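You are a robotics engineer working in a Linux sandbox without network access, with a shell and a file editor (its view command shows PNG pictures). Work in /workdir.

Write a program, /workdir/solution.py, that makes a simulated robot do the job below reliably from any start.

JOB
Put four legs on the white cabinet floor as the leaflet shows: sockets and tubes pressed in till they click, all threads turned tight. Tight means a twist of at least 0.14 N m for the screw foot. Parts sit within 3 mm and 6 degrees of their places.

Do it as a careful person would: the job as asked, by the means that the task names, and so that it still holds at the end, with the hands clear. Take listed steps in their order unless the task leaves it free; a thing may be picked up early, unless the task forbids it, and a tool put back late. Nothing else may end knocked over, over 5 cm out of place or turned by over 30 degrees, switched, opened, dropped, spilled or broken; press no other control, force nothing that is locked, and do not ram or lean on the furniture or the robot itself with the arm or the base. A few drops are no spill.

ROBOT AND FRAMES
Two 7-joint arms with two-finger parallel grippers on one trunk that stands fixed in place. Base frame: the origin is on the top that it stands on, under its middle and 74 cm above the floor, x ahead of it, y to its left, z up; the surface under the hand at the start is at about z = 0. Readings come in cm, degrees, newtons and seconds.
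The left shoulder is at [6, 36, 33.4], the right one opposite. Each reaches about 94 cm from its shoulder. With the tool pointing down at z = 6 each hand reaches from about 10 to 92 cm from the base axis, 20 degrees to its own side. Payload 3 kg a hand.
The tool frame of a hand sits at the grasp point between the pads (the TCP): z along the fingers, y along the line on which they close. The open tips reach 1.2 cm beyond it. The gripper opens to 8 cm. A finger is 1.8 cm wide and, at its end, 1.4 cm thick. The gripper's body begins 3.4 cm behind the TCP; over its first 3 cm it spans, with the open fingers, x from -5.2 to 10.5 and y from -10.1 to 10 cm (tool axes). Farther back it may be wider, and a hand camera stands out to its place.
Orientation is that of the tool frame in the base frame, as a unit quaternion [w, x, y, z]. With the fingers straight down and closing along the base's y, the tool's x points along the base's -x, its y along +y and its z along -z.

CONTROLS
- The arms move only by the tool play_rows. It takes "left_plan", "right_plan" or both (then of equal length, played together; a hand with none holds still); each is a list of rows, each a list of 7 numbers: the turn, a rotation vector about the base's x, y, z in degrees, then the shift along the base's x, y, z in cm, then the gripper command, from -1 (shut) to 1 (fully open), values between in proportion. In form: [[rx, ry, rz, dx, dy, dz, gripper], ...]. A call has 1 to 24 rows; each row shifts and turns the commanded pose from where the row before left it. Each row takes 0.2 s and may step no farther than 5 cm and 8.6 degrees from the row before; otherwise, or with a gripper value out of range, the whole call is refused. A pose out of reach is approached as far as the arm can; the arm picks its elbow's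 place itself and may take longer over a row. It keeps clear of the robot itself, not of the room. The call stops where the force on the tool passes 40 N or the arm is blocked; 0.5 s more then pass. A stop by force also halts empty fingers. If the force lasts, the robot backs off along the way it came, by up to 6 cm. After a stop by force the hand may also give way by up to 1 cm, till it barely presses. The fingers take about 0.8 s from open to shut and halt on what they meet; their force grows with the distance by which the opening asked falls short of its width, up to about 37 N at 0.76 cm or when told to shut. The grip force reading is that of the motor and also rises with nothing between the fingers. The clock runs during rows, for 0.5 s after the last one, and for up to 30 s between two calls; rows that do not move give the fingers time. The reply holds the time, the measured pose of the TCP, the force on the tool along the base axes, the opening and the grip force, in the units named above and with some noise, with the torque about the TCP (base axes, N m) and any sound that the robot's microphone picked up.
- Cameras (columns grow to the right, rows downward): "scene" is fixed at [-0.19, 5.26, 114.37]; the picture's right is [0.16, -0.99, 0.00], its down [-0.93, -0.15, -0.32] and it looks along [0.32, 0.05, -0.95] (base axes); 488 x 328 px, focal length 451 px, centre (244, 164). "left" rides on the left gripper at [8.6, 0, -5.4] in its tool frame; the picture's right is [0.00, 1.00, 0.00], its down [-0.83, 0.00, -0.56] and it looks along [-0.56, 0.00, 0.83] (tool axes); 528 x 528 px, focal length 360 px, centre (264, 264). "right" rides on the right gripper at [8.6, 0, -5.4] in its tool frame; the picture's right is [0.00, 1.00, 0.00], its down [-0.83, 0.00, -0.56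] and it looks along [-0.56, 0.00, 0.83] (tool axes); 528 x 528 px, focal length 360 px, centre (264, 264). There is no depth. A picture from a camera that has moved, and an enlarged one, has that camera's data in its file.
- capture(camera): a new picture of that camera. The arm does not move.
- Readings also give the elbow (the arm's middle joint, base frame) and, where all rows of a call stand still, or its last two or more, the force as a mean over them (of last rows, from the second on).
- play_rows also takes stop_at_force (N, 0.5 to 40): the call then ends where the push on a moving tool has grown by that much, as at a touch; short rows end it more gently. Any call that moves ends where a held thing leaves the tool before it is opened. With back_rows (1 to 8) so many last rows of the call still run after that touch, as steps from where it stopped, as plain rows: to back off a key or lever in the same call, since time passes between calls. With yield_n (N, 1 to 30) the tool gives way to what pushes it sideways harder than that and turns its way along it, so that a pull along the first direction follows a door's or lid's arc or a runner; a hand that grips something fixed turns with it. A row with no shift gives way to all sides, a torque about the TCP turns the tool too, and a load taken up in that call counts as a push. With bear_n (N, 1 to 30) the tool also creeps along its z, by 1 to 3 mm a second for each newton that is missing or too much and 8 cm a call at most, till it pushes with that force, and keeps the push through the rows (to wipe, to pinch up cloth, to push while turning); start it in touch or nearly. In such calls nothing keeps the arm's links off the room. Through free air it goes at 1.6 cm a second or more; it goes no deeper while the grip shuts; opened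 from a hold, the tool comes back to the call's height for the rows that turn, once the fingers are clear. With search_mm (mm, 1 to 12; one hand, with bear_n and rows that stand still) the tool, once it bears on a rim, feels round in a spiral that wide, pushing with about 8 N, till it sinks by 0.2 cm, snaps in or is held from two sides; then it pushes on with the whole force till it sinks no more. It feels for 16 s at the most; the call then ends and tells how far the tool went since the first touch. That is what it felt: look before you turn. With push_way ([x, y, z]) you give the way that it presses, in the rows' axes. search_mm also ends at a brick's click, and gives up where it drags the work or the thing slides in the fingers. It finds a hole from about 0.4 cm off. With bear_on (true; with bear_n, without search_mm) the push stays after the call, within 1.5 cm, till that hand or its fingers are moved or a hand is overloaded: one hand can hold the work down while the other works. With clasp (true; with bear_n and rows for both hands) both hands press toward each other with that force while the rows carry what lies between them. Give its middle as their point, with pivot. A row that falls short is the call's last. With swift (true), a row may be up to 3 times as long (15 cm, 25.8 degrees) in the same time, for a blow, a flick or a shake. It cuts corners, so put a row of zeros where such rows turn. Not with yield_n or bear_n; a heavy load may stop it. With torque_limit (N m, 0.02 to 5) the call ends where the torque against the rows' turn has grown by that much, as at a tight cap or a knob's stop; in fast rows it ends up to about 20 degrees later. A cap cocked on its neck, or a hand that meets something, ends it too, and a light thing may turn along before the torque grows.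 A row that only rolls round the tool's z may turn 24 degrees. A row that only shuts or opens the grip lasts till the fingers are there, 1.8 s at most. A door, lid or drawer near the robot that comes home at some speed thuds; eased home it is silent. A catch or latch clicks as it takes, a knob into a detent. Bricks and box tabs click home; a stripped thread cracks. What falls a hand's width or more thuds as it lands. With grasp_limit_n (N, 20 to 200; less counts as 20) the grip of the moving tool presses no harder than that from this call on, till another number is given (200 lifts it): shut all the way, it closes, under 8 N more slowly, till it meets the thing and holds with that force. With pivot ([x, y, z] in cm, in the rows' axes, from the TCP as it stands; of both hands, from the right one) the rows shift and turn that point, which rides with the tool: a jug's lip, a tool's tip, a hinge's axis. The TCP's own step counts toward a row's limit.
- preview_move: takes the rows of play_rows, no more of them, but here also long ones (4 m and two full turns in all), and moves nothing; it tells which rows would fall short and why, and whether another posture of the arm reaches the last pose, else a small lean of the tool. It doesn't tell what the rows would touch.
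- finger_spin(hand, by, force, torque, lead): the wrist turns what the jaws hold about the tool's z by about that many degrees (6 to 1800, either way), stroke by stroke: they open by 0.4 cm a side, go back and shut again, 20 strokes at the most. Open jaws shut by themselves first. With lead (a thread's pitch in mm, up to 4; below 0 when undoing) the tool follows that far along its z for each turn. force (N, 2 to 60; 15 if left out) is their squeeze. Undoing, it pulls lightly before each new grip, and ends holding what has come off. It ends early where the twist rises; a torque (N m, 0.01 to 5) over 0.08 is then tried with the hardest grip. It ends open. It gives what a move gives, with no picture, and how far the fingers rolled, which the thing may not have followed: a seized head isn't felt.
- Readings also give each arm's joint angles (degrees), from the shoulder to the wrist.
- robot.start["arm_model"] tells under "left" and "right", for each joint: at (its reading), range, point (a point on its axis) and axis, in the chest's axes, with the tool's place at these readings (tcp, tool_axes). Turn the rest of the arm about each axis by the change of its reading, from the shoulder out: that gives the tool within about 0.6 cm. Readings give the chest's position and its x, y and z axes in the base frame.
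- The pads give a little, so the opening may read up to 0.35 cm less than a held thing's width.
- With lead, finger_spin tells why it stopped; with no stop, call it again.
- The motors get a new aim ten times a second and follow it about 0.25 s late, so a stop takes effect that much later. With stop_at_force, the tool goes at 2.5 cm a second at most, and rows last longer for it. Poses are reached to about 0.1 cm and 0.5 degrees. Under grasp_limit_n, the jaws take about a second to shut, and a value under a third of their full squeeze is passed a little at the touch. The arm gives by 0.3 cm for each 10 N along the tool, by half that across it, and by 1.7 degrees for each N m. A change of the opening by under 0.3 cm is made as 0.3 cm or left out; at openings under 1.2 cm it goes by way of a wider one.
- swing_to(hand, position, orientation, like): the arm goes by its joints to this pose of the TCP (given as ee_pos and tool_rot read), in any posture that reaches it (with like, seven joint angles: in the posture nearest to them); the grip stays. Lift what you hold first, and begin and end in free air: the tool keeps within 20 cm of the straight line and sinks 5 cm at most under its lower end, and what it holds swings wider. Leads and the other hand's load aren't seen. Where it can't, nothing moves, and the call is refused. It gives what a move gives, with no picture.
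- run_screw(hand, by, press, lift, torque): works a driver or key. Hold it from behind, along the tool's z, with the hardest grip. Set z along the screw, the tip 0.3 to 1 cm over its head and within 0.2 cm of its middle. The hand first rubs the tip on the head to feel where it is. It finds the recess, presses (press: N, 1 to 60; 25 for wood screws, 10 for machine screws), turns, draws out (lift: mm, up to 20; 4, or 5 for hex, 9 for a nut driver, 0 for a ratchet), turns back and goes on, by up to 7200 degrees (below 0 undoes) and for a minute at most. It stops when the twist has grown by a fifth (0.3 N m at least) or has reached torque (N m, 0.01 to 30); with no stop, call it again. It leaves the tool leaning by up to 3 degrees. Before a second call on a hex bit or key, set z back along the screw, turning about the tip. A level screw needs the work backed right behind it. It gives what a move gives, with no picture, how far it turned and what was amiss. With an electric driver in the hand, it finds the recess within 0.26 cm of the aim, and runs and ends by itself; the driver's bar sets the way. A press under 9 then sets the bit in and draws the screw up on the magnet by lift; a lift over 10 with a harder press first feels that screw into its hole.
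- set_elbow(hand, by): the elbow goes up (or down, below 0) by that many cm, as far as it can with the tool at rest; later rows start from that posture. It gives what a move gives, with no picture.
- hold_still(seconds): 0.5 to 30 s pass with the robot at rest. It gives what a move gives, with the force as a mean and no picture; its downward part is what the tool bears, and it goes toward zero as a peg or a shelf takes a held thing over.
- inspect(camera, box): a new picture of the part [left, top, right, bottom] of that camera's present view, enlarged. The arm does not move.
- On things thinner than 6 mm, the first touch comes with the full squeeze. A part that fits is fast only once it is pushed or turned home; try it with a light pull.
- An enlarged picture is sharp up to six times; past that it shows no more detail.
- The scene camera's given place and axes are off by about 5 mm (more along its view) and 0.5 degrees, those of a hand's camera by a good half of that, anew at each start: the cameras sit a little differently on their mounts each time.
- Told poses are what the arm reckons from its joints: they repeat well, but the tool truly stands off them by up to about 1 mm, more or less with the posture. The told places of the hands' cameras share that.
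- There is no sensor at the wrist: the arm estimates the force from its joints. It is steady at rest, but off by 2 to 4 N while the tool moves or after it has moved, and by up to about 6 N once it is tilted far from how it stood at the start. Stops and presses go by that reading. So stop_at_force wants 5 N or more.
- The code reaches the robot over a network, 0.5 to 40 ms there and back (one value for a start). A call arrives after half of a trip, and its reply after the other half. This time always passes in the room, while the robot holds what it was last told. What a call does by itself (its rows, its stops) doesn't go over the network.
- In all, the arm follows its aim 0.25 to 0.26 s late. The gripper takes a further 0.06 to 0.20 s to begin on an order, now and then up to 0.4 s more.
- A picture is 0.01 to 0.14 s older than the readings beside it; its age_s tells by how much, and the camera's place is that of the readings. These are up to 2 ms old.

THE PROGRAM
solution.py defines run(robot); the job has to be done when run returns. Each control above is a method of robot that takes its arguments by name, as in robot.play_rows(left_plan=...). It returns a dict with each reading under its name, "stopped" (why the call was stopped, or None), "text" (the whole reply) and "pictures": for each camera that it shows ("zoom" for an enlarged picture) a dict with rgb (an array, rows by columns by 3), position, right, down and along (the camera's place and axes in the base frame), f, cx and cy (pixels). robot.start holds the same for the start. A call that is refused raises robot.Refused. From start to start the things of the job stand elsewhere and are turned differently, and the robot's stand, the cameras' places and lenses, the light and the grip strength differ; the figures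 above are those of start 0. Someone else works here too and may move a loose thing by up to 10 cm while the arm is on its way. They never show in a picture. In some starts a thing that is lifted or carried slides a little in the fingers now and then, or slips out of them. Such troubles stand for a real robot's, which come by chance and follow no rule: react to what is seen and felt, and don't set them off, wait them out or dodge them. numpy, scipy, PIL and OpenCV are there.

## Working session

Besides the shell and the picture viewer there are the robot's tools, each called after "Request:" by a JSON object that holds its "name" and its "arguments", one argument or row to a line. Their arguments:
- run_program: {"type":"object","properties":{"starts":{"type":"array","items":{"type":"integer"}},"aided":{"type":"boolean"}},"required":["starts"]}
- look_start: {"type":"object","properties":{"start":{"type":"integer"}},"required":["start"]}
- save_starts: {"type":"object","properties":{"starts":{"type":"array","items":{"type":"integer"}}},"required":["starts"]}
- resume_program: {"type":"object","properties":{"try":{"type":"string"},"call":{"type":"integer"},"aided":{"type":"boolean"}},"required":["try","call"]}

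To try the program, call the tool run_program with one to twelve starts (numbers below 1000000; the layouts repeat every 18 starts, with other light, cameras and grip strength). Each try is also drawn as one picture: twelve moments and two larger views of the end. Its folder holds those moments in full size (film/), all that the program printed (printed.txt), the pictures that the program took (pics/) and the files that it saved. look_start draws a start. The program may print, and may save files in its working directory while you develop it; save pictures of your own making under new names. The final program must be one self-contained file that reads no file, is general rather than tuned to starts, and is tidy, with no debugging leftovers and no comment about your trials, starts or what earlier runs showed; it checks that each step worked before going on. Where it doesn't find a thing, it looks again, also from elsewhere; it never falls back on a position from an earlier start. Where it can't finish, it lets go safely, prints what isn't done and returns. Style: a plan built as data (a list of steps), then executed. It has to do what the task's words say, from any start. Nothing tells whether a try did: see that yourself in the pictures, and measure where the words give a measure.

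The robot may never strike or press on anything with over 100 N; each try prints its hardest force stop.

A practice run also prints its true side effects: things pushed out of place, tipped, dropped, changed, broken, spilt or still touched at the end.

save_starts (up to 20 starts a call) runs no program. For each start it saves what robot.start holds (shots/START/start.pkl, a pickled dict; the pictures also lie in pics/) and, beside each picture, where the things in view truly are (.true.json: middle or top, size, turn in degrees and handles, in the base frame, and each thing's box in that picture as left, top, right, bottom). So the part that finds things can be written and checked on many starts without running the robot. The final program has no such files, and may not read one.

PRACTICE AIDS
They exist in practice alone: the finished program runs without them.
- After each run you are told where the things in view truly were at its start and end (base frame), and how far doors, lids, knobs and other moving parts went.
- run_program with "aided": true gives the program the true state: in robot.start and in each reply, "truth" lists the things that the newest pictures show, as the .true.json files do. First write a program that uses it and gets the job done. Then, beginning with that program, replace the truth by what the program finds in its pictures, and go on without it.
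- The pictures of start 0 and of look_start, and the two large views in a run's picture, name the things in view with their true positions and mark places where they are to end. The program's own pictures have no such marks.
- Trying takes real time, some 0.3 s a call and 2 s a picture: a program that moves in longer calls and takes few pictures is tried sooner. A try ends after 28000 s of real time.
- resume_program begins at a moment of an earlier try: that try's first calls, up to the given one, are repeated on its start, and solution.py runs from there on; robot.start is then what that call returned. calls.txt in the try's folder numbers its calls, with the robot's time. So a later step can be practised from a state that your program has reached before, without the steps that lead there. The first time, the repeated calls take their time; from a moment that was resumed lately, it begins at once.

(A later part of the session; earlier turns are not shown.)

```bash
cd /workdir && cat src/e_sight.py src/f_parts.py
```

```text
# --------------------------------------------------------------------------------------------
# Pictures
# --------------------------------------------------------------------------------------------

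class View:
    """A picture from a hand's camera, with what of the robot stood before it."""

    def __init__(self, picture, arm, other):
        axes = np.array([picture[name] for name in ('right', 'down', 'along')], float).T
        self.arm, self.tool = arm, arm.tool
        self.told = pose(picture['position'], Rotation.from_matrix(axes).as_matrix())
        self.focal, self.centre = picture['f'], np.array([picture['cx'], picture['cy']]) - 0.5
        self.rgb = np.asarray(picture['rgb'], np.float32)
        self.fingers = [solid.moved(arm.tool) for solid in finger_solids(arm.opening)]
        own = [values[Chain.LIMB] for values in arm.bulk(arm.joints)]
        self.links = [np.concatenate(pair) for pair in zip(own, other.bulk(other.joints))]
        self.bases = arm.base + other.base + CAMERA_POST[:2]
        self.colours = self.rating = self.filling = self.telling = None

    @property
    def pose(self):
        return self.told @ self.arm.camera_error

    @property
    def eye(self):
        return self.pose[:3, 3]

    def project(self, points):
        camera = self.pose
        local = (points - camera[:3, 3]) @ camera[:3, :3]
        return self.centre + self.focal * local[..., :2] / np.maximum(local[..., 2:], 0.5)

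    def rays(self, pixels):
        local = np.concatenate([(pixels - self.centre) / self.focal, np.ones_like(pixels[..., :1])], -1)
        return local @ self.pose[:3, :3].T

    def spots(self, height, step):
        """Where the rays through every so many pixels meet a level plane."""
        rows, columns = (np.arange((step - 1) / 2, size, step) for size in self.rgb.shape[:2])
        rays = self.rays(np.stack(np.meshgrid(columns, rows), -1))
        return self.eye + rays * (height - self.eye[2]) / np.minimum(rays[..., 2:], -1e-3)

    def shows(self, point, border=0):
        """Whether a point lies in the picture, with nothing of the robot before it."""
        pixel = self.project(point)
        return (np.all((pixel > border) & (pixel < self.rgb.shape[1::-1] - np.array(border)))
                and not self.blocked(point[None])[0])

    def blocked(self, points, solids=()):
        """Whether the robot or one of some solids stands before each point."""
        centres, radii = self.links
        along = unit(points - self.eye) @ (centres - self.eye).T
        in_line = np.sum((centres - self.eye) ** 2, 1) - along ** 2 < radii ** 2
        nearer = (along > 0) & (along < np.linalg.norm(points - self.eye, axis=1)[:, None])
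        return (in_line & nearer).any(1) | hidden(points, self.eye, [*self.fingers, *self.bases, *solids])

    def rate_pixels(self, floor, bench=TABLE, leaflet=()):
        """Rate each pixel: 1 on a part, -1 on what parts lie on, 0 where there is no telling.

        The parts are grey or black. Bench, board and holders are warm or green, though less
        so where sunlight bleaches them. On the white floor, a part is what is dark.
        """
        self.colours = cv2.GaussianBlur(self.rgb / self.arm.white, (0, 0), 0.7)
        smooth = cv2.GaussianBlur(self.colours, (0, 0), 0.8)
        light = smooth.mean(2)
        red, green, blue = np.log(smooth + 0.045).transpose(2, 0, 1)
        warmth = red - blue + np.maximum(green - (red + blue) / 2, 0)
        rating = ((np.interp(light, [0.2, 0.55, 0.85, 1.1], [0.2, 0.11, 0, -0.04]) - warmth)
                  / np.interp(light, [0.2, 0.85], [0.1, 0.05]))
        level = (self.spots(FLOOR_HEIGHT, 1) - floor[:3, 3]) @ floor[:3, :2]
        on_floor = (np.abs(level) < FLOOR.half[:2]).all(2)
        rating[on_floor] = (0.68 - light[on_floor]) / 0.18
        spots = self.spots(0, 4)
        points = spots.reshape(-1, 3)
        unclear = (bench.distance(points) > 0.01) | self.blocked(points, leaflet)
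        unclear = cv2.dilate(unclear.reshape(spots.shape[:2]).astype(np.float32), np.ones((3, 3)))
        self.telling = 1 - cv2.resize(unclear, rating.shape[::-1])
        self.rating = np.clip(rating, -1, 1).astype(np.float32) * self.telling
        # Light from the ground tints a part's hollows, so dark gaps in a part count as filled.
        gap = np.ones((int(1.5 * self.focal / self.eye[2]) * 2 + 1,) * 2)
        closed = cv2.morphologyEx(cv2.medianBlur(self.rating, 3), cv2.MORPH_CLOSE, gap)
        self.filling = np.where((light < 0.33) & (red - green < 0.12), closed * self.telling, self.rating)


def hidden(points, eye, solids):
    """Whether one of some solids stands between each point and an eye."""
    result = np.zeros(len(points), bool)
    if len(points):
        middle = points.mean(0)
        way, offsets = eye - middle, np.array([solid.pose[:3, 3] for solid in solids]) - middle
        aside = offsets - np.clip(offsets @ way / (way @ way), 0, 1)[:, None] * way
        gaps = np.linalg.norm(aside, axis=1) - np.linalg.norm([solid.half for solid in solids], axis=1)
        for index in np.flatnonzero(gaps < np.linalg.norm(points - middle, axis=1).max()):
            result |= solids[index].blocks(points, eye)
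    return result


def sample(image, pixels, outside=0.0):
    """The values of an image between its pixels."""
    flat = pixels.reshape(-1, 2).astype(np.float32)
    grid = np.resize(flat, (len(flat) // 1024 + 1, 1024, 2))
    values = cv2.remap(image, grid, None, cv2.INTER_LINEAR, borderValue=(outside,) * 4)
    return values.reshape(-1, *image.shape[2:])[:len(flat)].reshape(pixels.shape[:-1] + image.shape[2:])


def level_grid(xs, ys, height, spacing):
    return np.stack(np.meshgrid(np.arange(*xs, spacing), np.arange(*ys, spacing), [height],
                                indexing='ij'), -1)[:, :, 0]


# --------------------------------------------------------------------------------------------
# Finding the floor, and how the cameras sit on the hands
# --------------------------------------------------------------------------------------------

def find_floor(view):
    """The floor's pose from the pattern of dark holes in a white face, or None."""
    grid = level_grid(view.eye[0] + np.array([-40, 40]), view.eye[1] + np.array([-40, 40]), FLOOR_HEIGHT, 0.2)
    flat = sample(view.rgb[..., 2].copy(), view.project(grid))
    around = cv2.morphologyEx(flat, cv2.MORPH_CLOSE, np.ones((9, 9)))
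    dark = (flat < 0.6 * around) & (around > 0.5 * np.percentile(flat, 90))
    _, _, stats, middles = cv2.connectedComponentsWithStats(dark.astype(np.uint8))
    round_enough = (stats[:, 2:4].max(1) <= 7) & (stats[:, 4] >= 7)
    spots = grid[0, 0] + 0.2 * np.pad(middles[round_enough, ::-1], ((0, 0), (0, 1)))
    best, most = None, 5
    for first, second in zip(*np.nonzero(np.abs(cdist(spots, spots) - 23) < 0.7)):
        rotation = frame_from(np.cross(spots[second] - spots[first], UP), spots[second] - spots[first])
        for hole in HOLES[HOLES[:, 1] < 0] if rotation[0, 0] > 0 else ():
            floor = pose(spots[first] - rotation @ hole, rotation)
            count = np.sum(cdist(place_points(floor, HOLES), spots).min(1) < 0.6)
            if count > most:
                best, most = floor, count
    return best


def find_holes(view, floor, reach):
    """Those holes that a view shows plainly near where they are expected, and their pixels."""
    patch = level_grid(*[(-0.7 - reach, 0.71 + reach)] * 2, 0, 0.05)
    holes, pixels = [], []
    for hole in HOLES:
        grid = place_points(floor, hole + patch)
        flat = sample(view.rgb[..., 2].copy(), view.project(grid))
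        white = np.percentile(flat, 65) + 1
        darkness = np.clip((0.8 - flat / white) / 0.3, 0, 1)
        _, labels, stats, _ = cv2.connectedComponentsWithStats((darkness > 0).astype(np.uint8))
        for label, (left, top, width, height, area) in enumerate(stats):
            inside = 0 < left < len(flat) - width and 0 < top < len(flat) - height
            plain = 0.7 < area * 0.05 ** 2 / (np.pi * HOLE_RADIUS ** 2) < 1.9 and abs(width - height) < 4
            if label and inside and plain and white > 60:
                weights = darkness * (labels == label)
                holes.append(hole)
                pixels.append(view.project(np.tensordot(weights, grid, 2) / weights.sum()))
                break
    return np.reshape(holes, (-1, 3)), np.reshape(pixels, (-1, 2))


def calibrate(views, floor):
    """Fit the floor's pose and the cameras' errors to the holes; give the pose and the misfit."""
    arms = list(dict.fromkeys(view.arm for view in views))
    doubt = np.tile([0.3] * 3 + [np.radians(0.35)] * 3, len(arms))

    def misfit(values):
        for arm, six in zip(arms, values[3:].reshape(-1, 6)):
            arm.camera_error = nudge(six)
        fitted = floor @ nudge(np.array([*values[:2], 0, 0, 0, values[2]]))
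        return fitted, np.concatenate([(view.project(place_points(fitted, holes)) - pixels).ravel()
                                       for view, (holes, pixels) in zip(views, seen)])

    for reach in (0.9, 0.4):
        seen = [find_holes(view, floor, reach) for view in views]
        result = least_squares(lambda values: np.append(misfit(values)[1] / 0.6, values[3:] / doubt),
                               np.zeros(3 + len(doubt)), loss='soft_l1')
        floor, errors = misfit(result.x)
    return floor, errors


def white_of(views, floor):
    """The colour that the floor's face has in some views."""
    points = place_points(floor, level_grid((-12, 12.1), (-15, 15.1), 0, 3).reshape(-1, 3))
    colours = np.concatenate([sample(view.rgb, view.project(points))[~view.blocked(points)]
                              for view in views])
    return np.median(colours[colours.min(1) > 0], axis=0)


# --------------------------------------------------------------------------------------------
# Finding the leaflet and the edges of the bench
# --------------------------------------------------------------------------------------------

def find_leaflet(views, floor):
    """The leaflet's solids, from where the border of its near side stands out brightest."""
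    sheet = LEAFLET.solids[0]
    foot = np.array([(0, y, -1) for y in np.linspace(-0.9, 0.9, 10)])
    ends = np.array([(0, y, z) for y in (-1, 1) for z in np.linspace(-0.9, 0, 6)])
    border = place_points(sheet.pose, np.concatenate([foot, ends]) * sheet.half)
    outward = np.concatenate([np.tile(-X, (len(foot), 1)), ends * Y])
    blues = [np.where(view.telling > 0.5, np.log(view.colours[..., 2] + 0.05), np.nan) for view in views]
    best = floor @ pose((BOARD.high[0] + 16, 0, -FLOOR_HEIGHT))
    for step, counts in ((1.5, (5, 16, 8)), (0.4, (4, 4, 4))):
        x, y, yaw = (grid.ravel() for grid in np.meshgrid(*[np.arange(-n, n + 1) * step for n in counts]))
        tried = best @ pose(np.stack([x, y, 0 * x], 1), turn(UP, 2 * yaw))
        score = 0
        for view, blue in zip(views, blues):
            inside, outside = (sample(blue, view.project(place_points(tried, border + way * outward)), np.nan)
                               for way in (-step, step))
            score = score + np.nansum(np.clip(inside - outside, -0.5, 1), axis=1)
        best = tried[np.argmax(score)]
    return [solid.moved(best) for solid in LEAFLET.solids]


def find_bench(views, floor):
    """The bench top: it ends where, beyond the board, its warm colour gives way to the room's."""
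    grid = level_grid((-80, 80), (-80, 80), -FLOOR_HEIGHT, 0.5)
    pixels = [view.project(place_points(floor, grid)) for view in views]
    rating = sum(sample(view.rating, where) for view, where in zip(views, pixels))
    telling = sum(sample(view.telling, where) for view, where in zip(views, pixels))
    places, spans = grid[:, 0, 0], []
    for axis in (0, 1):
        along = np.abs(places) < BOARD.half[1 - axis] + 8
        total, count = (np.compress(along, values, 1 - axis).sum(1 - axis) for values in (rating, telling))
        rise = np.convolve(total / (count + 10), np.repeat([1, 0, -1], [5, 1, 5]), 'same')
        spans.append([places[np.argmin(np.where(places < BOARD.low[axis] - 3, rise, 0))],
                      places[np.argmax(np.where(places > BOARD.high[axis] + 3, rise, 0))]])
    return box(*spans, (-50, -FLOOR_HEIGHT)).moved(floor)


# --------------------------------------------------------------------------------------------
# Finding the parts
# --------------------------------------------------------------------------------------------

VOXEL = 0.5
LOOSE_DOUBT = np.array([1.0, 1.0, 1.0, 0.25, 0.25, 0.25])   # cm and radians


def visible_edges(kind, eye):
    """Points on the edges that an eye can see, each with its edge's direction and its outside."""
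    found = []
    for points, normals in kind.edges:
        facing = np.sum((eye - points) * normals, axis=2)
        for level, way in ((-1, 1), (0, -1))[:len(points)]:
            end_on = way * (eye[2] - points[level, 0, 2]) > 0
            seen = end_on | (facing[level] > 0) & (len(points) > 1)
            ring, out = points[level, seen], normals[level, seen]
            found.append((ring, np.cross(UP, out), out + way * UP))
        for first in np.flatnonzero(facing[0] * np.roll(facing[0], -1) < 0) if len(points) > 2 else ():
            pair = [first, (first + 1) % facing.shape[1]]
            shares = np.abs(facing[0, pair[::-1]]) / np.abs(facing[0, pair]).sum()
            line, out = shares @ points[1:-1, pair], shares @ normals[1:-1, pair]
            found.append((line, np.tile(UP, (len(line), 1)), out))
    points, along, outside = (np.concatenate(column) for column in zip(*found))
    seen = ~hidden(points, eye, kind.solids + kind.ribs)
    if kind.bore and eye[2] > (top := kind.mouths[0][1]):
        at_top = points + (eye - points) * (top - points[:, 2:]) / (eye[2] - points[:, 2:])
        seen |= np.linalg.norm([points[:, :2], at_top[:, :2]], axis=2).max(0) < kind.bore + 0.01
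    return points[seen], along[seen], outside[seen]


class Outline:
    """The edges of a part as one view should show them."""

    def __init__(self, part, view, occluders):
        self.view = view
        eye = (view.eye - part.middle) @ part.pose[:3, :3]
        points, along, outside = visible_edges(part.kind, eye)
        across = unit(np.cross(along, points - eye))
        across *= np.sign(np.sum(across * outside, 1, keepdims=True))
        placed = place_points(part.pose, points)
        pixels = view.project(placed)
        seen = (np.all((pixels > 3) & (pixels < np.array(view.rgb.shape[1::-1]) - 4), axis=1)
                & ~view.blocked(placed, occluders))
        self.points, self.across = points[seen], across[seen]
        self.lengths = EDGE_SPACING * np.linalg.norm(np.cross(along, unit(points - eye)), axis=1)[seen]
        beyond = eye + 2 * (self.points + 0.15 * self.across - eye)
        self.outer = ~hidden(beyond, eye, part.kind.solids)
        self.scale = view.focal / np.linalg.norm(eye)       # pixels to a cm

    def match(self, where, reach):
        """Seek each edge across its direction.

        The answer holds the normal of the plane through the eye and the edge that was found,
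        how plain that edge is, how far off it lies, and whether it parts a part from ground.
        """
        view, points = self.view, place_points(where, self.points)
        across = self.across @ where[:3, :3].T
        pixels = view.project(points)
        ways = unit(view.project(points + 0.05 * across) - pixels)
        pixel = max(1.0, self.scale / 25)
        count = int(np.ceil(2 * max(reach * self.scale / pixel, 1.5))) + 1
        offsets = pixel / 2 * np.arange(-count - 3, count + 4)
        lines = pixels[:, None] + offsets[:, None] * ways[:, None]
        colours, rating = sample(view.colours, lines), sample(view.rating, lines)
        contrast = (np.linalg.norm(colours[:, 4:-2] - colours[:, 2:-4], axis=2)
                    / np.sqrt(colours[:, 3:-3].mean(2) + 0.03))
        parting = np.clip((rating[:, :-6] - rating[:, 6:]) / 2, 0, 1) * self.outer[:, None]
        strength = (np.minimum(contrast, 0.3) + 0.3 * contrast) * (0.3 + parting) + 0.08 * parting
        offsets = offsets[3:-3]
        peaks = (strength[:, 1:-1] >= strength[:, :-2]) & (strength[:, 1:-1] > strength[:, 2:])
        liked = peaks * strength[:, 1:-1] * np.exp(-(offsets[1:-1] / offsets[-1]) ** 2)
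        best, rows = np.argmax(liked, axis=1) + 1, np.arange(len(points))
        before, top, after = (strength[rows, best + step] for step in (-1, 0, 1))
        found = offsets[best] + pixel / 4 * np.clip((after - before) / (2 * top - before - after + 1e-6), -1, 1)
        edge = pixels + found[:, None] * ways
        planes = unit(np.cross(view.rays(edge), view.rays(edge + ways[:, ::-1] * [1, -1])))
        plain = np.clip(top / 0.1 - 0.15, 0, 1) * peaks[rows, best - 1] * np.where(self.outer, 1, 0.5)
        return planes, plain, found / self.scale, parting[rows, best]


def fit(part, views, occluders, doubt=LOOSE_DOUBT, axes=np.eye(3), reaches=(0.8, 0.4, 0.2), by_colour=True):
    """The pose that lays a part's edges on those in the views, and how well it does (0 to 1).

    The doubt tells how far the present pose may be off, along and about the given axes.
    """
    fitted, change = Part(part.kind, part.pose), np.zeros(6)
    occluders = [solid for solid in occluders if solid.distance(part.middle) < 14]
    for reach in reaches:
        outlines = [Outline(fitted, view, occluders) for view in views]
        outlines = [outline for outline in outlines if len(outline.points) > 10]
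        if not outlines:
            return part.pose, 0.0
        for _ in range(3):
            rows, gaps = [np.diag(1 / doubt)], [change / doubt]
            for outline in outlines:
                planes, plain, off, _ = outline.match(fitted.pose, reach)
                points = place_points(fitted.pose, outline.points)
                noise = np.hypot(1 / outline.scale, 0.04)
                weights = np.sqrt(plain / 4 / (1 + (off / max(noise, reach / 3)) ** 2)) / noise
                levers = np.cross(points - fitted.middle, planes)
                rows.append(weights[:, None] * np.concatenate([planes @ axes, levers @ axes], 1))
                gaps.append(weights * np.sum(planes * (points - outline.view.eye), 1))
            step = -np.linalg.lstsq(np.concatenate(rows), np.concatenate(gaps))[0]
            change += step
            turned = Rotation.from_rotvec(axes @ step[3:]).as_matrix() @ fitted.pose[:3, :3]
            fitted.pose = pose(fitted.middle + axes @ step[:3], turned)
    return fitted.pose, agreement(fitted.pose, outlines, by_colour)


def agreement(where, outlines, by_colour):
    """The share of a part's outer edge that the views bear out, with a bonus for inner edges."""
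    support = total = 0
    for outline in outlines:
        _, plain, off, parting = outline.match(where, 0.2)
        pixels = outline.view.project(place_points(where, outline.points - 0.3 * outline.across))
        telling, inside = (sample(image, pixels) * by_colour
                           for image in (outline.view.telling, outline.view.filling))
        found = plain * np.exp(-(off / np.hypot(1.3 / outline.scale, 0.08)) ** 2)
        weights = outline.scale * outline.lengths * np.where(outline.outer & by_colour, 0.3 + 0.7 * telling, 1)
        outer = found * (1 - 0.6 * telling * (1 - parting)) + np.minimum(inside, 0) / 2
        support += weights @ np.where(outline.outer, outer, found - 0.06)
        total += weights @ outline.outer
    return support / (total + 30)


def unrest(part, furniture):
    """How far a part is from lying on something: afloat, or sunk into the bench or the board."""
    points = place_points(part.pose, part.kind.points)
    bulk = place_points(part.pose, np.concatenate([solid.rims(1.0) for solid in part.kind.solids[:2]]))
    return max(clearance([TABLE, *furniture], points).min(), -clearance([TABLE, *furniture[:2]], bulk).min())


def grounded(part, furniture):
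    """A part's pose, put right down on the bench or the board if it all but lies there."""
    gap = clearance([TABLE, *furniture[:2]], place_points(part.pose, part.kind.points)).min()
    return shifted(part.pose, -gap * UP) if abs(gap) < 0.25 else part.pose


def resting_rotations(kind, tilt):
    """The ways in which a part may be turned while it lies at some tilt, flat or propped up."""
    yaws = turn(UP, np.arange(0.0, 360, 15))
    if tilt % 180 == 0:
        return yaws[:1 if kind.round else 12] @ turn(X, tilt)
    spins = [0.0] if kind.round or tilt > 45 else [0.0, 60.0, 120.0]
    return (yaws[:, None] @ turn(X, tilt) @ turn(UP, spins)).reshape(-1, 3, 3)


def footprint(kind, rotation):
    """Voxels that a part fills, as many beside it that it leaves free, and its middle's height."""
    solids = [solid.moved(pose(rotation=rotation)) for solid in kind.solids]
    lowest = (kind.points @ rotation[2]).min()
    steps = np.array(list(itertools.product(range(-11, 12), range(-11, 12), range(1, 17))))
    gaps = clearance(solids, steps * VOXEL + lowest * UP, reach=2).reshape(23, 23, 16)
    nearest, level = gaps.min(2).ravel(), gaps.argmin(2).ravel()
    columns = steps.reshape(-1, 16, 3)[np.arange(len(level)), level]
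    filled = steps[np.abs(gaps.ravel() + 0.1) < 0.22]
    free = columns[np.abs(nearest - 0.75) < 0.25]
    return [rows[np.linspace(0, len(rows) - 1, 48).astype(int)] for rows in (filled, free)], -lowest


@functools.cache
def footprints(kind):
    """For each way of resting: its tilt, rotation, voxels, and the height of the part's middle."""
    rows = [(tilt, rotation, *footprint(kind, rotation))
            for tilt in kind.rests for rotation in resting_rotations(kind, tilt)]
    return [np.array(column) for column in zip(*rows)]


def carve(views, grid):
    """How surely each voxel is filled (-1 to 1): what two views look past is empty."""
    lowest = np.ones((2,) + grid.shape[:-1], np.float32)
    count = np.zeros(grid.shape[:-1], np.float32)
    for view in views:
        pixels = view.project(grid)
        telling = sample(view.telling, pixels)
        rating = sample(view.filling, pixels) + 1 - telling
        lowest = np.minimum(lowest, [rating, np.maximum(rating, lowest[0])])
        count += telling
    surely = np.where(count > 2.5, lowest.mean(0), lowest[0])
    return np.minimum(surely, np.clip(count - 0.9, -0.3, 1))


def guesses(views, kinds, xs, ys):
    """Rough poses of parts that would fill what the views leave uncarved, the likeliest first."""
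    rim = 11 * VOXEL
    plan = level_grid(xs + np.array([-rim, rim]), ys + np.array([-rim, rim]), 0, VOXEL).astype(np.float32)
    grid = plan[:, :, None] + (np.arange(24)[:, None] * VOXEL * UP).astype(np.float32)
    filled = carve(views, grid)
    solid_enough = cv2.blur(filled, (3, 3))[..., 2:14].max(2) > 0.3
    seeds = np.argwhere(solid_enough[11:-11, 11:-11]) + 11
    levels = np.round(np.array([0, FLOOR_HEIGHT + BOARD.high[2], FLOOR_HEIGHT]) / VOXEL).astype(int)
    seeds = np.array([(*seed, level) for seed in seeds for level in levels], int).reshape(-1, 3)
    strides = np.array(filled.strides) // filled.itemsize
    places, found = grid[tuple(seeds.T)], []
    for kind in kinds if len(seeds) else ():
        tilts, rotations, voxels, heights = footprints(kind)
        scores = np.array([filled.ravel()[(seeds @ strides)[:, None, None] + shape @ strides].mean(2)
                           @ [0.6, -0.4] for shape in voxels])
        while (best := scores.max()) > 0.35:
            near = np.linalg.norm((places - places[np.argmax(scores.max(0))])[:, :2], axis=1) < 3
            for tilt in np.repeat(kind.rests, 2):
                shape, seed = np.unravel_index(np.argmax(scores * np.outer(tilts == tilt, near)), scores.shape)
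                if tilts[shape] == tilt and near[seed] and scores[shape, seed] > best - 0.35:
                    where = pose(places[seed] + heights[shape] * UP, rotations[shape])
                    found.append((scores[shape, seed], Part(kind, where)))
                scores[np.ix_((tilts == tilt) & alike(kind, rotations, rotations[shape]), near)] = 0
            scores[:, near] = 0
    return [part for score, part in found if not any(
        rival > score + 0.35 and np.linalg.norm(other.middle - part.middle) < 3.5 for rival, other in found)]


def alike(kind, rotations, other, within=33):
    """Whether a part looks much the same when turned in these ways as in another."""
    long_side = angle_between(rotations[..., 0], other[:, 0])
    return ((angle_between(rotations[..., 2], other[:, 2]) < within)
            & (kind.round | (np.minimum(long_side, 180 - long_side) < within)))


def overlap(part, other):
    """Whether two parts claim the same room, other than by standing one in the other."""
    apart = np.abs(part.middle - other.middle)
    if apart.max() > 10 or other.fitted and apart[:2].max() < 0.7 and apart[2] > 3:
        return False
    cores = [place_points(one.pose, one.kind.points * 0.6) for one in (part, other)]
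    return min(clearance(other.solids(), cores[0]).min(), clearance(part.solids(), cores[1]).min()) < 0


def find_parts(views, kinds, xs, ys, furniture, known=(), expected=()):
    """The parts that the views show within a rectangle, apart from some that are known."""
    occluders = furniture + [solid for part in known for solid in part.solids()]

    def refine(part, **options):
        showing = sorted((view for view in views if view.shows(part.middle)),
                         key=lambda view: np.linalg.norm(view.eye - part.middle))
        part.pose, quality = fit(part, showing[:4], occluders, **options)
        part.quality = quality - 0.3 * max(0, unrest(part, occluders) - 0.3)

    rough = [guess for guess in guesses(views, kinds, xs, ys) + [Part(part.kind, part.pose) for part in expected]
             if not any(np.linalg.norm(guess.middle - part.middle) < 2 for part in known)]
    for part in rough:
        refine(part, reaches=(0.8,))
    rough = [part for part in rough if not any(
        other.quality > part.quality + 0.3 and np.linalg.norm(other.middle - part.middle) < 3 for other in rough)]
    for part in rough:
        refine(part, reaches=(0.5, 0.25))
    found = []
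    for part in sorted(rough, key=lambda part: -part.quality):
        if part.quality > 0.25 and not any(overlap(part, other) for other in [*found, *known]):
            found.append(part)
    return found
```

```bash
cd /workdir && cat src/g_grasps.py src/h_looking.py
```

```text
# --------------------------------------------------------------------------------------------
# Choosing how to take a part and how to put it down
# --------------------------------------------------------------------------------------------

STAND_OFF = 7.0     # the hand comes and goes along its fingers from this far
LIFT = 7.0
LET_GO = 1.6        # how much wider than a part the fingers open to let it go
LEAST_ROOM, AMPLE_ROOM = 0.15, 0.8
SPINS = np.arange(0.0, 360, 15)


@dataclass
class Grasp:
    """One way for an arm to take a part."""
    arm: Arm
    part: Part
    tool: np.ndarray        # the tool's pose in the part's frame as the fingers shut
    hold: np.ndarray        # the part's pose in the tool frame once they have shut
    width: float
    opening: float
    posture: np.ndarray     # the joints at the stand-off
    cost: float
    fitting: bool           # the part can go straight to its place; else it is laid down anew


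def backed_off(tools, distance):
    return shifted(tools, -distance * tools[..., :3, 2])


def hand_room(solids, tools, openings):
    """Room round the fingers at each tool pose; the palm is to keep further off than they."""
    room, openings = np.full(len(tools), AMPLE_ROOM), np.broadcast_to(openings, len(tools))
    if len(tools):
        room = clearance(solids, place_points(tools, finger_points(openings)), reach=2).min(-1)
    free = room > 0
    if free.any():
        palm = clearance(solids, place_points(tools[free], PALM), reach=3).min(-1)
        room[free] = np.minimum(room[free], palm / 1.5 - 0.2)
    return room


def slant_cost(directions):
    return (angle_between(directions, -UP) / 55) ** 2


def approach_cost(solids, tools, openings):
    """A cost for coming in to each tool pose at a slant or through a tight gap."""
    openings, room = np.broadcast_to(openings, len(tools)), np.full(len(tools), AMPLE_ROOM)
    for back, spare in ((0, 0), (1.2, 0), (2.6, 0), (4.5, 0), (STAND_OFF, 0.7)):
        free = room > LEAST_ROOM
        gaps = hand_room(solids, backed_off(tools[free], back), openings[free])
        room[free] = np.minimum(room[free], gaps - spare)
    return np.where(room > LEAST_ROOM, 6 * (AMPLE_ROOM - room) ** 2 + slant_cost(tools[:, :3, 2]), np.inf)


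@functools.cache
def grips_on(kind):
    """Tool poses in a part's frame that put the pads on either side of its axis, or on its ends.

    With each come the hold that it gives, its width and cost, and a number that it shares
    with the grips that give the same hold. Where there is no room to reach well past the axis,
    the ends of the pads will do.
    """
    found = []
    for (width, z, cost), (short, extra), pitch in itertools.product(
            kind.grips, ((0, 0), (0.5, 1.5), (0.9, 5)), np.arange(-165.0, 181, 15)):
        if short and not 40 < abs(pitch) < 140:
            continue
        rotations = tool_rotation(SPINS, pitch)
        tools = pose(z * UP - (PAD_MIDDLE + short) * rotations[..., 2], rotations)
        first = len(found)
        for tool in tools[hand_room(kind.solids + kind.ribs, tools, width + 0.3) > 0.1]:
            found.append((tool, np.linalg.inv(tools[0] if kind.round else tool), width, cost + extra,
                          first if kind.round else len(found)))
    for (width, z, radius), roll in itertools.product(kind.pinches, (90.0, -90.0)):
        rotations = tool_rotation(SPINS, 0.0, roll)
        tools = pose(z * UP - (PAD_MIDDLE + radius) * rotations[..., 2], rotations)
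        for tool in tools[hand_room(kind.solids + kind.ribs, tools, width + 0.3) > 0.1]:
            found.append((tool, np.linalg.inv(tool), width, 3, len(found)))
    return [np.array(column) for column in zip(*found)]


def spun_level(part):
    """A round part's pose, turned about its own axis till its y lies level."""
    axis = part.pose[:3, 2]
    return pose(part.middle, frame_from(axis, X if abs(axis[2]) > 0.98 else UP)[:, [1, 2, 0]])


def homes(space, kind, leg):
    """The poses in which a part sits right in a leg."""
    return space.floor @ pose(leg + kind.seat * UP, turn(UP, SPINS if kind.round else [0.0, 180.0]))


def open_spots(space, arm, part):
    """A few level spots with room round them, well in from the bench's edges, and their costs."""
    board = space.furniture[1]
    spots = level_grid((15, 80), (-70, 70), -3, 3).reshape(-1, 3)
    from_edge, inland = board.distance(spots), -space.bench.distance(spots - 20 * UP)
    spots[:, 2] = np.where(from_edge < 0, board.high[2], 0)
    others = [solid for solid in space.obstacles(but=part) if solid not in (TABLE, board)]
    room = clearance(others, spots + UP, reach=12)
    reach = np.linalg.norm((spots - arm.chain.shoulder)[:, :2], axis=1)
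    costs = (np.abs(reach - 52) / 15 + (12 - room) / 4 + np.maximum(0, 8 - from_edge) / 8
             + np.linalg.norm(spots - part.middle, axis=1) / 80 + space.random.random(len(spots)) / 3)
    costs[(np.abs(from_edge) < 4.5) | (room < 5.5) | (inland < 10)] = np.inf
    chosen = []
    while len(chosen) < 3 and np.isfinite(costs.min()):
        chosen.append((spots[np.argmin(costs)], costs.min()))
        costs[np.linalg.norm(spots - chosen[-1][0], axis=1) < 8] = np.inf
    return chosen


def resting_places(space, arm, part):
    """Poses for laying a part down in the open, as nearly upright as may be, and their costs."""
    kind, poses, costs = part.kind, [], []
    for (spot, cost), tilt in itertools.product(open_spots(space, arm, part), kind.rests[:-1]):
        for yaw, way in itertools.product(SPINS[::2], (1, -1) if tilt else (1,)):
            rotation = turn(UP, yaw) @ turn(Y if kind.round else X, way * tilt)
            poses.append(pose(spot - (kind.points @ rotation[2]).min() * UP, rotation))
            costs.append(cost + tilt / 30)
    return np.reshape(poses, (-1, 4, 4)), np.array(costs)


def plan_release(space, arm, part, hold, width, targets, costs=0.0):
    """The best way to bring a held part down onto one of some poses and to draw back from it.

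    The answer is the cost, that pose, and the joints for waiting above it; or None.
    """
    tools = targets @ np.linalg.inv(hold)
    steep = tools[:, 2, 2] < 0.1
    costs = np.broadcast_to(costs, len(tools))[steep]
    targets, tools, solids = targets[steep], tools[steep], space.obstacles(but=part)
    costs = costs + approach_cost(solids, tools, width + LET_GO)
    above = shifted(tools, (part.kind.entry + 3.5) * UP)
    free = np.isfinite(costs)
    free[free] = hand_room(solids, above[free], width) > 1
    found = space.best_posture(arm, above[free], costs[free], [tools[free], backed_off(tools[free], STAND_OFF)])
    return found and (found[0], targets[free][found[1]], found[2][0])


def release_estimate(kind, holds, targets, costs):
    """For each hold, about what it costs to put the part down with the palm above the ground."""
    costs = np.broadcast_to(costs, len(targets))
    order = np.argsort(costs)
    order = order[np.unique(np.round(targets[order, 2, :3], 2) + 0.0, axis=0, return_index=True)[1]]
    tools = pose(rotation=targets[order, None, :3, :3]) @ np.linalg.inv(holds)
    ground = (targets[order, 2, :3] @ kind.points.T).min(1)
    heights = (tools[..., 2, :3] @ PALM[::2].T).min(-1) + tools[..., 2, 3] - ground[:, None]
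    return np.where((heights > 0.5) & (tools[..., 2, 2] < 0.1),
                    slant_cost(tools[..., :3, 2]) + costs[order, None], np.inf).min(0, initial=np.inf)


def plan_grasp(space, arm, part, targets, target_costs=0.0, skews=(0,), fitting=True):
    """The best grasp by which an arm can take a part and bring it to one of some poses, or None.

    A skewed grasp meets a lying tube askew and lets the fingers turn it square as they shut.
    For fitting, the fingers have to be clear of the end that goes in.
    """
    if part.kind.round:
        part.pose = spun_level(part)
    grips, holds, widths, costs, rows = grips_on(part.kind)
    onward = release_estimate(part.kind, holds, targets, target_costs)
    usable = np.isfinite(onward) & (grips[:, :3, 2] @ part.pose[2, :3] < -0.2)
    if fitting:
        usable &= (widths == part.kind.grips[0][0]) & (costs < 5)
    which, skew, spare = (grid.ravel() for grid in np.meshgrid(np.flatnonzero(usable), skews, [2.2, 1.0]))
    tools = part.pose @ grips[which]
    tools[:, :3, :3] = turn(UP, skew) @ tools[:, :3, :3]
    openings = np.minimum((widths[which] + 1.8 * np.abs(np.sin(np.radians(skew)))) / np.cos(np.radians(skew)) + spare, 8)
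    total = costs[which] + onward[which] + np.abs(skew) / 10 + approach_cost(space.obstacles(), tools, openings)
    for miss in space.misses:
        total += 3 * (np.linalg.norm((tools - miss)[:, :3] * [4, 0, 4, 1], axis=(1, 2)) < 2.5)
    free = np.isfinite(total)
    lifted = hand_room(space.obstacles(but=part), shifted(tools[free], LIFT / 2 * UP), widths[which[free]])
    total[free] += np.where(lifted > 0.3, 0, np.inf)
    best, tried = None, 0
    while tried < (4 if best else 24) and np.isfinite(total).any():
        tried += 1
        free = np.argsort(total)[:min(120, np.isfinite(total).sum())]
        found = space.best_posture(arm, backed_off(tools[free], STAND_OFF), total[free],
                                   [tools[free], shifted(tools[free], LIFT * UP)])
        if not found:
            total[free] = np.inf
            continue
        index = free[found[1]]
        grip = which[index]
        total[rows[which] == rows[grip]] = np.inf
        release = plan_release(space, arm, part, holds[grip], widths[grip], targets, target_costs)
        cost = found[0] - onward[grip] + release[0] if release else np.inf
        if cost < (best.cost if best else np.inf):
            best = Grasp(arm, part, np.linalg.inv(part.pose) @ tools[index], holds[grip],
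                         widths[grip], openings[index], found[2][0], cost, fitting)
    return best


# --------------------------------------------------------------------------------------------
# Looking
# --------------------------------------------------------------------------------------------

# Eyes and what they look at, from the middle of the floor, for the left half of the bench.
SURVEY = np.array([[(18, 10, 47), (20, 12, -3)], [(16, 28, 47), (20, 44, -3)],
                   [(0, 26, 42), (2, 34, -3)], [(-10, 28, 47), (-14, 44, -3)],
                   [(-10, 10, 47), (-14, 12, -3)]], float)
# Eyes near the floor with the hand rolled this way and that: they tell how a camera sits.
SIGHTINGS = [((-4, 0, 26), (60, 90, 120)), ((-4, 0, 26), (240, 270, 300)),
             ((-12, 8, 24), (0, 30, 150, 180, 210, 330))]
LOOKOUTS = np.array([(36, 10, 50), (40, -8, 52), (32, 26, 52), (54, 10, 52), (28, 0, 56)], float)
ROUND_ABOUT = np.concatenate([np.zeros((1, 3)), np.eye(3), -np.eye(3)])
CLOSE_RANGE = 24.0
SIDES = (turn(UP, np.arange(0.0, 360, 30))[:, None] @ turn(Y, [-52.0, -70.0]) @ X).reshape(-1, 3)
# Doubts of a load's pose, along and about its axis, the jaws' line and the line across both.
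HELD_DOUBT = np.array([0.1, 0.1, 0.1, 0.04, 0.02, 0.012])
SLID_DOUBT = np.array([0.4, 0.1, 0.4, 0.15, 0.08, 0.012])
STANDING_DOUBT = np.array([0.15, 0.15, 0.6, 0.04, 0.04, 0.04])
BORNE_OUT = 0.3             # the least quality of a fit that is trusted


def take_view(space, arm):
    arm.call('hold_still', seconds=0.5)
    view = View(arm.robot.capture(camera=arm.name)['pictures'][arm.name], arm, space.other(arm))
    if arm.white is not None:
        view.rate_pixels(space.floor, space.bench, space.leaflet)
    return view


def view_from(space, arm, eye, target, **options):
    """A list with a view from about some place; it is empty if the arm cannot reach there."""
    reached = space.aim_camera(arm, eye + 4 * ROUND_ABOUT, target, 1.5 * ROUND_ABOUT.any(1), **options)
    return [take_view(space, arm)] if reached else []


def sweep(space, arm, spread=0.0):
    """Views of the arm's half of the bench, each from up to some cm off its usual place."""
    views = []
    for eye, target in place_points(space.floor, SURVEY * [1, arm.chain.side, 1]):
        views += view_from(space, arm, eye + space.random.uniform(-spread, spread, 3), target)
    return views


def seek_floor(space, arm):
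    for eye in LOOKOUTS:
        for view in view_from(space, arm, eye, eye * [1, 1, 0]):
            floor = find_floor(view)
            if floor is not None:
                return floor
    raise Setback('the cabinet floor was not found')


def take_bearings(space):
    """Find the floor, the leaflet, the bench and the parts, and how the cameras sit."""
    left = space.arms[0]
    centres, radii = left.bulk(left.joints)
    space.screen = screen_at(max(left.chain.shoulder[1] + 20, (centres[:, 1] + radii).max() + 2))
    space.furniture = [box((12, 100), (-90, 90), (0, 28))]      # whatever may stand there
    for arm in space.arms:
        arm.move(shifted(arm.tool, max(0, 42 - arm.tool[2, 3]) * UP), pace=4.5)
    space.floor = seek_floor(space, left)
    space.furniture = [box(xs, (-90, 90), (-9, top)).moved(space.floor)
                       for xs, top in (((-22, 70), 9), ((BOARD.high[0], 70), 25))]
    views, middle = [], space.floor[:3, 3]
    for arm in space.arms:
        views += sweep(space, arm)
        for eye, rolls in SIGHTINGS:
            eye = middle + np.multiply(eye, [1, arm.chain.side, 1])
            views += view_from(space, arm, eye, middle, rolls=np.array(rolls, float))
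    space.floor, errors = calibrate(views, space.floor)
    if len(errors) < 60 or np.median(np.abs(errors)) > 1:
        raise Setback('the holes of the cabinet floor were not seen well enough')
    for arm in space.arms:
        arm.white = white_of([view for view in views if view.arm is arm], space.floor)
    rate(views, space)
    space.leaflet = find_leaflet(views, space.floor)
    rate(views, space)
    space.bench = find_bench(views, space.floor)
    rate(views, space)
    space.screen = screen_at(space.bench.high[1] + 5.5)
    fixtures = [FLOOR, BOARD, *HOLDERS, *BRACKETS]
    space.furniture = [solid.moved(space.floor) for solid in fixtures] + space.leaflet
    note_parts(space, views)


def rate(views, space):
    for view in views:
        view.rate_pixels(space.floor, space.bench, space.leaflet)


def note_parts(space, views):
    """Replace what is known of the loose parts by what some views of the bench show."""
    fitted = [part for part in space.parts if part.fitted]
    xs, ys, _ = np.transpose([space.bench.low, space.bench.high])
    space.parts = fitted + find_parts(views, KINDS, xs, ys, space.furniture, fitted, space.loose())


def survey(space):
    """Look over the whole bench anew, and again from elsewhere while a part is missing."""
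    for spread in (3, 7, 9):
        arms = sorted(space.arms, key=lambda arm: -np.abs(arm.joints - PARKED).max())
        note_parts(space, [view for arm in arms for view in sweep(space, arm, spread)])
        if len(space.parts) >= len(KINDS) * len(LEG_PLACES):
            break


def look_closely(space, arm, part):
    """Two views of a part from different sides."""
    lines = part.middle + SIDES[:, None] * np.linspace(4, CLOSE_RANGE, 11)[:, None]
    costs = 3 * (3 - clearance(space.obstacles(but=part), lines, reach=3).min(1))
    views = []
    for _ in range(2):
        if not space.aim_camera(arm, lines[:, -1], part.middle, costs):
            raise Setback(f'the {part.kind.name} lies where it cannot be looked at')
        views.append(take_view(space, arm))
        costs = costs + 20 * (angle_between(SIDES, views[-1].eye - part.middle) < 42)
    return views


def is_gone(space, part, view):
    """Whether a view shows bare ground where a part is thought to lie."""
    core = place_points(part.pose, part.kind.points / 2)
    filling = sample(view.filling, view.project(core)) * ~view.blocked(core, space.things(but=part))
    return filling.mean() < -0.5


def recognise(space, part, views):
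    """Correct what is known of a part and its neighbours by close views.

    The answer tells whether the part lies much as was thought.
    """
    near = [one for one in space.loose() if np.linalg.norm(one.middle - part.middle) < 17]
    for one in near:
        if is_gone(space, one, views[-1]):
            raise Setback(f'a {one.kind.name} no longer lies where it was seen')
    others = [one for one in space.parts if one is not part]
    found = find_parts(views, KINDS, *part.middle[:2, None] + [-3, 3], space.furniture, others, [part])
    seen = next((one for one in found if np.linalg.norm(one.middle - part.middle) < 4), None)
    if not seen or fit(seen, views[-1:], space.things(but=part), reaches=(0.4, 0.2))[1] < BORNE_OUT:
        raise Setback(f'the {part.kind.name} was not recognised from close by')
    same = (seen.kind is part.kind and np.linalg.norm(seen.middle - part.middle) < 0.7
            and alike(part.kind, seen.pose[:3, :3], part.pose[:3, :3], within=12))
    if not same:
        part.kind, part.pose = seen.kind, seen.pose
    for one in near:
        where, quality = fit(one, views, space.things(but=one), reaches=(0.5, 0.3, 0.2))
        if one is part or quality > BORNE_OUT + 0.15:
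            one.pose, one.quality = where, quality
            one.pose = grounded(one, space.furniture)
    return same


def slid_poses(kind, where, axes):
    """Poses that a load may have slid or rolled to between the pads."""
    spins = [0.0] if kind.round else [0.0, 25, -25, 50, -50]
    for along, across, pivot, spin in itertools.product(*[(0, -0.9, 0.9)] * 2, (0.0, -14, 14), spins):
        yield pose(where[:3, 3] + axes @ [along, 0, across],
                   turn(axes[:, 1], pivot) @ where[:3, :3] @ turn(UP, spin))


def look_at_load(space, arm):
    """Correct the hold by a picture, for a part may have slid or turned between the pads.

    The answer tells by how much the part's ends stand off where they were thought to be.
    """
    view, part, occluders = take_view(space, arm), arm.load, space.things()
    arm.check_load()
    axes = arm.tool[:3, :3] @ frame_from(arm.gripped[:3, 2] * [1, 0, 1] + 1e-3 * X, Y)

    def best_fits(starts, doubt, reaches):
        fits = [fit(Part(part.kind, start), [view], occluders, doubt, axes, reaches, by_colour=False)
                for start in starts]
        return sorted(fits, key=lambda found: -found[1])

    starts = shifted(arm.tool @ arm.gripped, 0.18 * ROUND_ABOUT @ axes.T)
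    where, quality = best_fits(starts, HELD_DOUBT, (0.25, 0.2))[0]
    slid = False
    if quality < 0.9:
        rough = best_fits(slid_poses(part.kind, where, axes), SLID_DOUBT, (0.7,))
        rival = best_fits([start for start, _ in rough[:8]], SLID_DOUBT, (0.4, 0.2))[0]
        if slid := rival[1] > quality + 0.15:
            where, quality = rival
    if quality < BORNE_OUT:
        raise Setback(f'the {part.kind.name} was not recognised in the fingers')
    # The jaws centre what they hold, and short of a slide the grasp tells as much as the picture.
    shift, rotation = difference(arm.gripped, np.linalg.inv(arm.tool) @ where)
    share = 1 if slid else 0.6
    turned = Rotation.from_rotvec(share * rotation, degrees=True).as_matrix() @ arm.gripped[:3, :3]
    hold = pose(arm.gripped[:3, 3] + share * shift * [1, 0, 1], turned)
    moved = np.linalg.norm(place_points(hold - arm.hold, part.kind.points), axis=1).max()
    part.pose, arm.hold, arm.gripped = arm.tool @ hold, hold, hold if slid else arm.gripped
    return moved
```

```bash
cd /workdir && cat show.sh; ls runs/027_start2 runs/027_start2/film; ./show.sh 027_start2 335 500 200
```

```text
#!/bin/bash
# show.sh run from to
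awk -v a=$2 -v b=$3 '$1+0>=a && $1+0<=b && $1 ~ /^[0-9]+\.[0-9]$/' runs/$1/log.txt | sed 's/  */ /g; s/np.True_/T/; s/np.False_/F/; s/ ([0-9.]*s cpu)//' | awk '/REFUSED/{n++; if(n>1 && !all){last=$0; next}} !/REFUSED/{if(n>1)print "   ...",n,last; n=0} {print}' | cut -c1-${4:-200}
runs/027_start2:
calls.txt
film
film.png
log.txt
pics
printed.txt
solution.py
trace.pkl

runs/027_start2/film:
00_0s.png
01_49s.png
02_94s.png
03_157s.png
04_246s.png
05_382s.png
06_530s.png
07_745s.png
08_935s.png
09_1152s.png
10_1349s.png
11_1657s.png
 338.2 look_at_load -> v40 moved 0.09 hold [-3.12 0. 0.37] axis [ 1. -0. -0.] q0.94 err [ 0.1 -0.11 -0.02] tilt 0.2/1
 340.4 look_at_load -> v41 moved 0.14 hold [-3.06 0. 0.28] axis [ 1. -0. 0.] q0.92 err [ 0.09 -0.03 0.07] tilt 0.3/0
 345.0 . play_r [6] [36.17 -9.17 11.55] F [ 0.6 -1. 1.9] o3.30 ['stopped in row 12 (right hand): felt']
 362.0 . play_r [30, 4] [35.96 -9.31 11.52] F [ 4.4 -0.9 6.1] o3.25 ['the right went: [-0.22, -0.15, -0.03]']
 363.0 look_at_load -> v42 moved 0.07 hold [-3.01 0. 0.26] axis [1. 0. 0.01] q0.91 err [ 0. -0.1 0.11] tilt 1.6/2
 363.0 let go tube [36.1 -9.6 8.51] t2 q0.63 tool [35.95 -9.31 11.52]
 368.4 put_in -> (False, 'tube [36.17 -9.46 8.42] t0 q0.63')
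 368.4 press_home 
 377.2 check_in_place -> ([43], 'tube [36.17 -9.49 8.26] t1 q1.06', array([ 0.04, -0.04, 0.9 ]), 'err [-0.03 0.01 -0.14] tilt 0.9/0')
 381.8 . play_r [6] [36.24 -9.39 13.81] F [-0.7 -1.2 0.5] o1.48 ['stopped in row 8 (right hand): felt']
 385.2 . play_r [] [36.22 -9.38 13.69] F [-1.1 -0.7 1.9] o1.46 ['heard: snap', 'stopped in row 15 (right hand): the force on the tool passed its limit']
 387.0 fit_part ======== tube [ 7.5 11.5 0. ] call 244
 387.0 next_grasp -> left tube [ 37.82 -30.72 3.22] t91 q0.52 ASIDE c6.3 w3.0 z-3.2 s0.0 p-90 slant1 o5.2
 405.8 recognise -> (T, [44, 45], 'tube [ 37.76 -30.55 3.19] t90 q0.67', 'err [ 0.06 0.05 -0.01] tilt 90.0/90', 'last 0.65')
 412.2 recognise -> (T, [44, 45, 46], 'tube [ 37.71 -30.57 3.34] t92 q0.65', 'err [0.01 0.03 0.14] tilt 91.8/90', 'last 0.73')
 412.2 pick_up left tube [ 37.71 -30.57 3.34] t92 q0.65 ASIDE c6.3 w3.0 z-3.2 s0.0 p-90 slant11 o5.2
 419.5 shut o2.81
 422.8 pick_up -> o2.81
 422.8 lay_aside 
 431.3 look_at_load -> v47 moved 0.12 hold [-3.28 0. 0.33] axis [-1. -0. -0.01] q0.96 err [0.01 0.04 0.04] tilt 89.3/88
 435.2 . play_r [5] [55.4 49.87 2.14] F [-1. 0.6 -0.4] o2.81 ['stopped in row 10 (left hand): felt']
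 435.2 let go tube [57.04 47.03 1.79] t90 q0.65 tool [55.4 49.87 2.14]
 440.3 lay_aside ->
 440.3 next_grasp -> left tube [56.91 47.12 1.74] t90 q0.65 fit c3.3 w3.4 z3.1 s0.0 p-60 slant30 o5.6
 446.0 recognise -> (T, [48, 49], 'tube [57.08 46.92 1.75] t91 q0.66', 'err [0.08 0.02 0.05] tilt 90.8/90', 'last 0.82')
 450.7 recognise -> (F, [48, 49, 50], 'tube [57.12 46.76 1.79] t96 q0.46', 'err [ 0.12 -0.14 0.09] tilt 95.6/90', 'last 0.51')
 456.6 recognise -> (F, [49, 50, 51], 'tube [57.04 46.86 1.72] t90 q0.71', 'err [ 0.04 -0.04 0.02] tilt 90.3/90', 'last 0.85')
 462.6 recognise -> (T, [50, 51, 52], 'tube [57.03 46.84 1.7 ] t90 q0.77', 'err [ 0.03 -0.06 -0. ] tilt 90.4/90', 'last 0.77')
 462.6 pick_up left tube [57.03 46.84 1.7 ] t90 q0.77 fit c3.4 w3.4 z3.1 s0.0 p-60 slant30 o5.6
 469.1 shut o3.33
 472.4 pick_up -> o3.33
 478.6 look_at_load -> v53 moved 0.06 hold [2.73 0. 1.88] axis [-0.87 0. -0.5 ] q0.88 err [ 0.08 -0.04 0.08] tilt 0.1/1
 481.1 look_at_load -> v54 moved 0.01 hold [2.74 0. 1.89] axis [-0.87 0. -0.5 ] q0.78 err [ 0.07 -0.09 0.07] tilt 0.1/1
 484.0 . play_r [6] [36.43 13.74 13.53] F [-0.5 3. 2.7] o3.33 ['stopped in row 6 (left hand): felt']
 493.0 . play_r [30, 4] [36.86 13.9 12.78] F [0. 4.8 2.8] o3.33 ['the left went: [0.4, 0.19, -0.76]', 'stopped in row 3 (left hand): it sank and bears again, or is held from']
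 494.1 look_at_load -> v55 moved 0.11 hold [2.7 0. 1.94] axis [-0.86 0. -0.51] q0.83 err [ 0.13 0.03 -0.02] tilt 2.6/5
 498.6 look_at_load -> v56 moved 0.03 hold [2.67 0. 1.94] axis [-0.86 0. -0.51] q0.82 err [0.08 0.01 0.02] tilt 0.2/2
```

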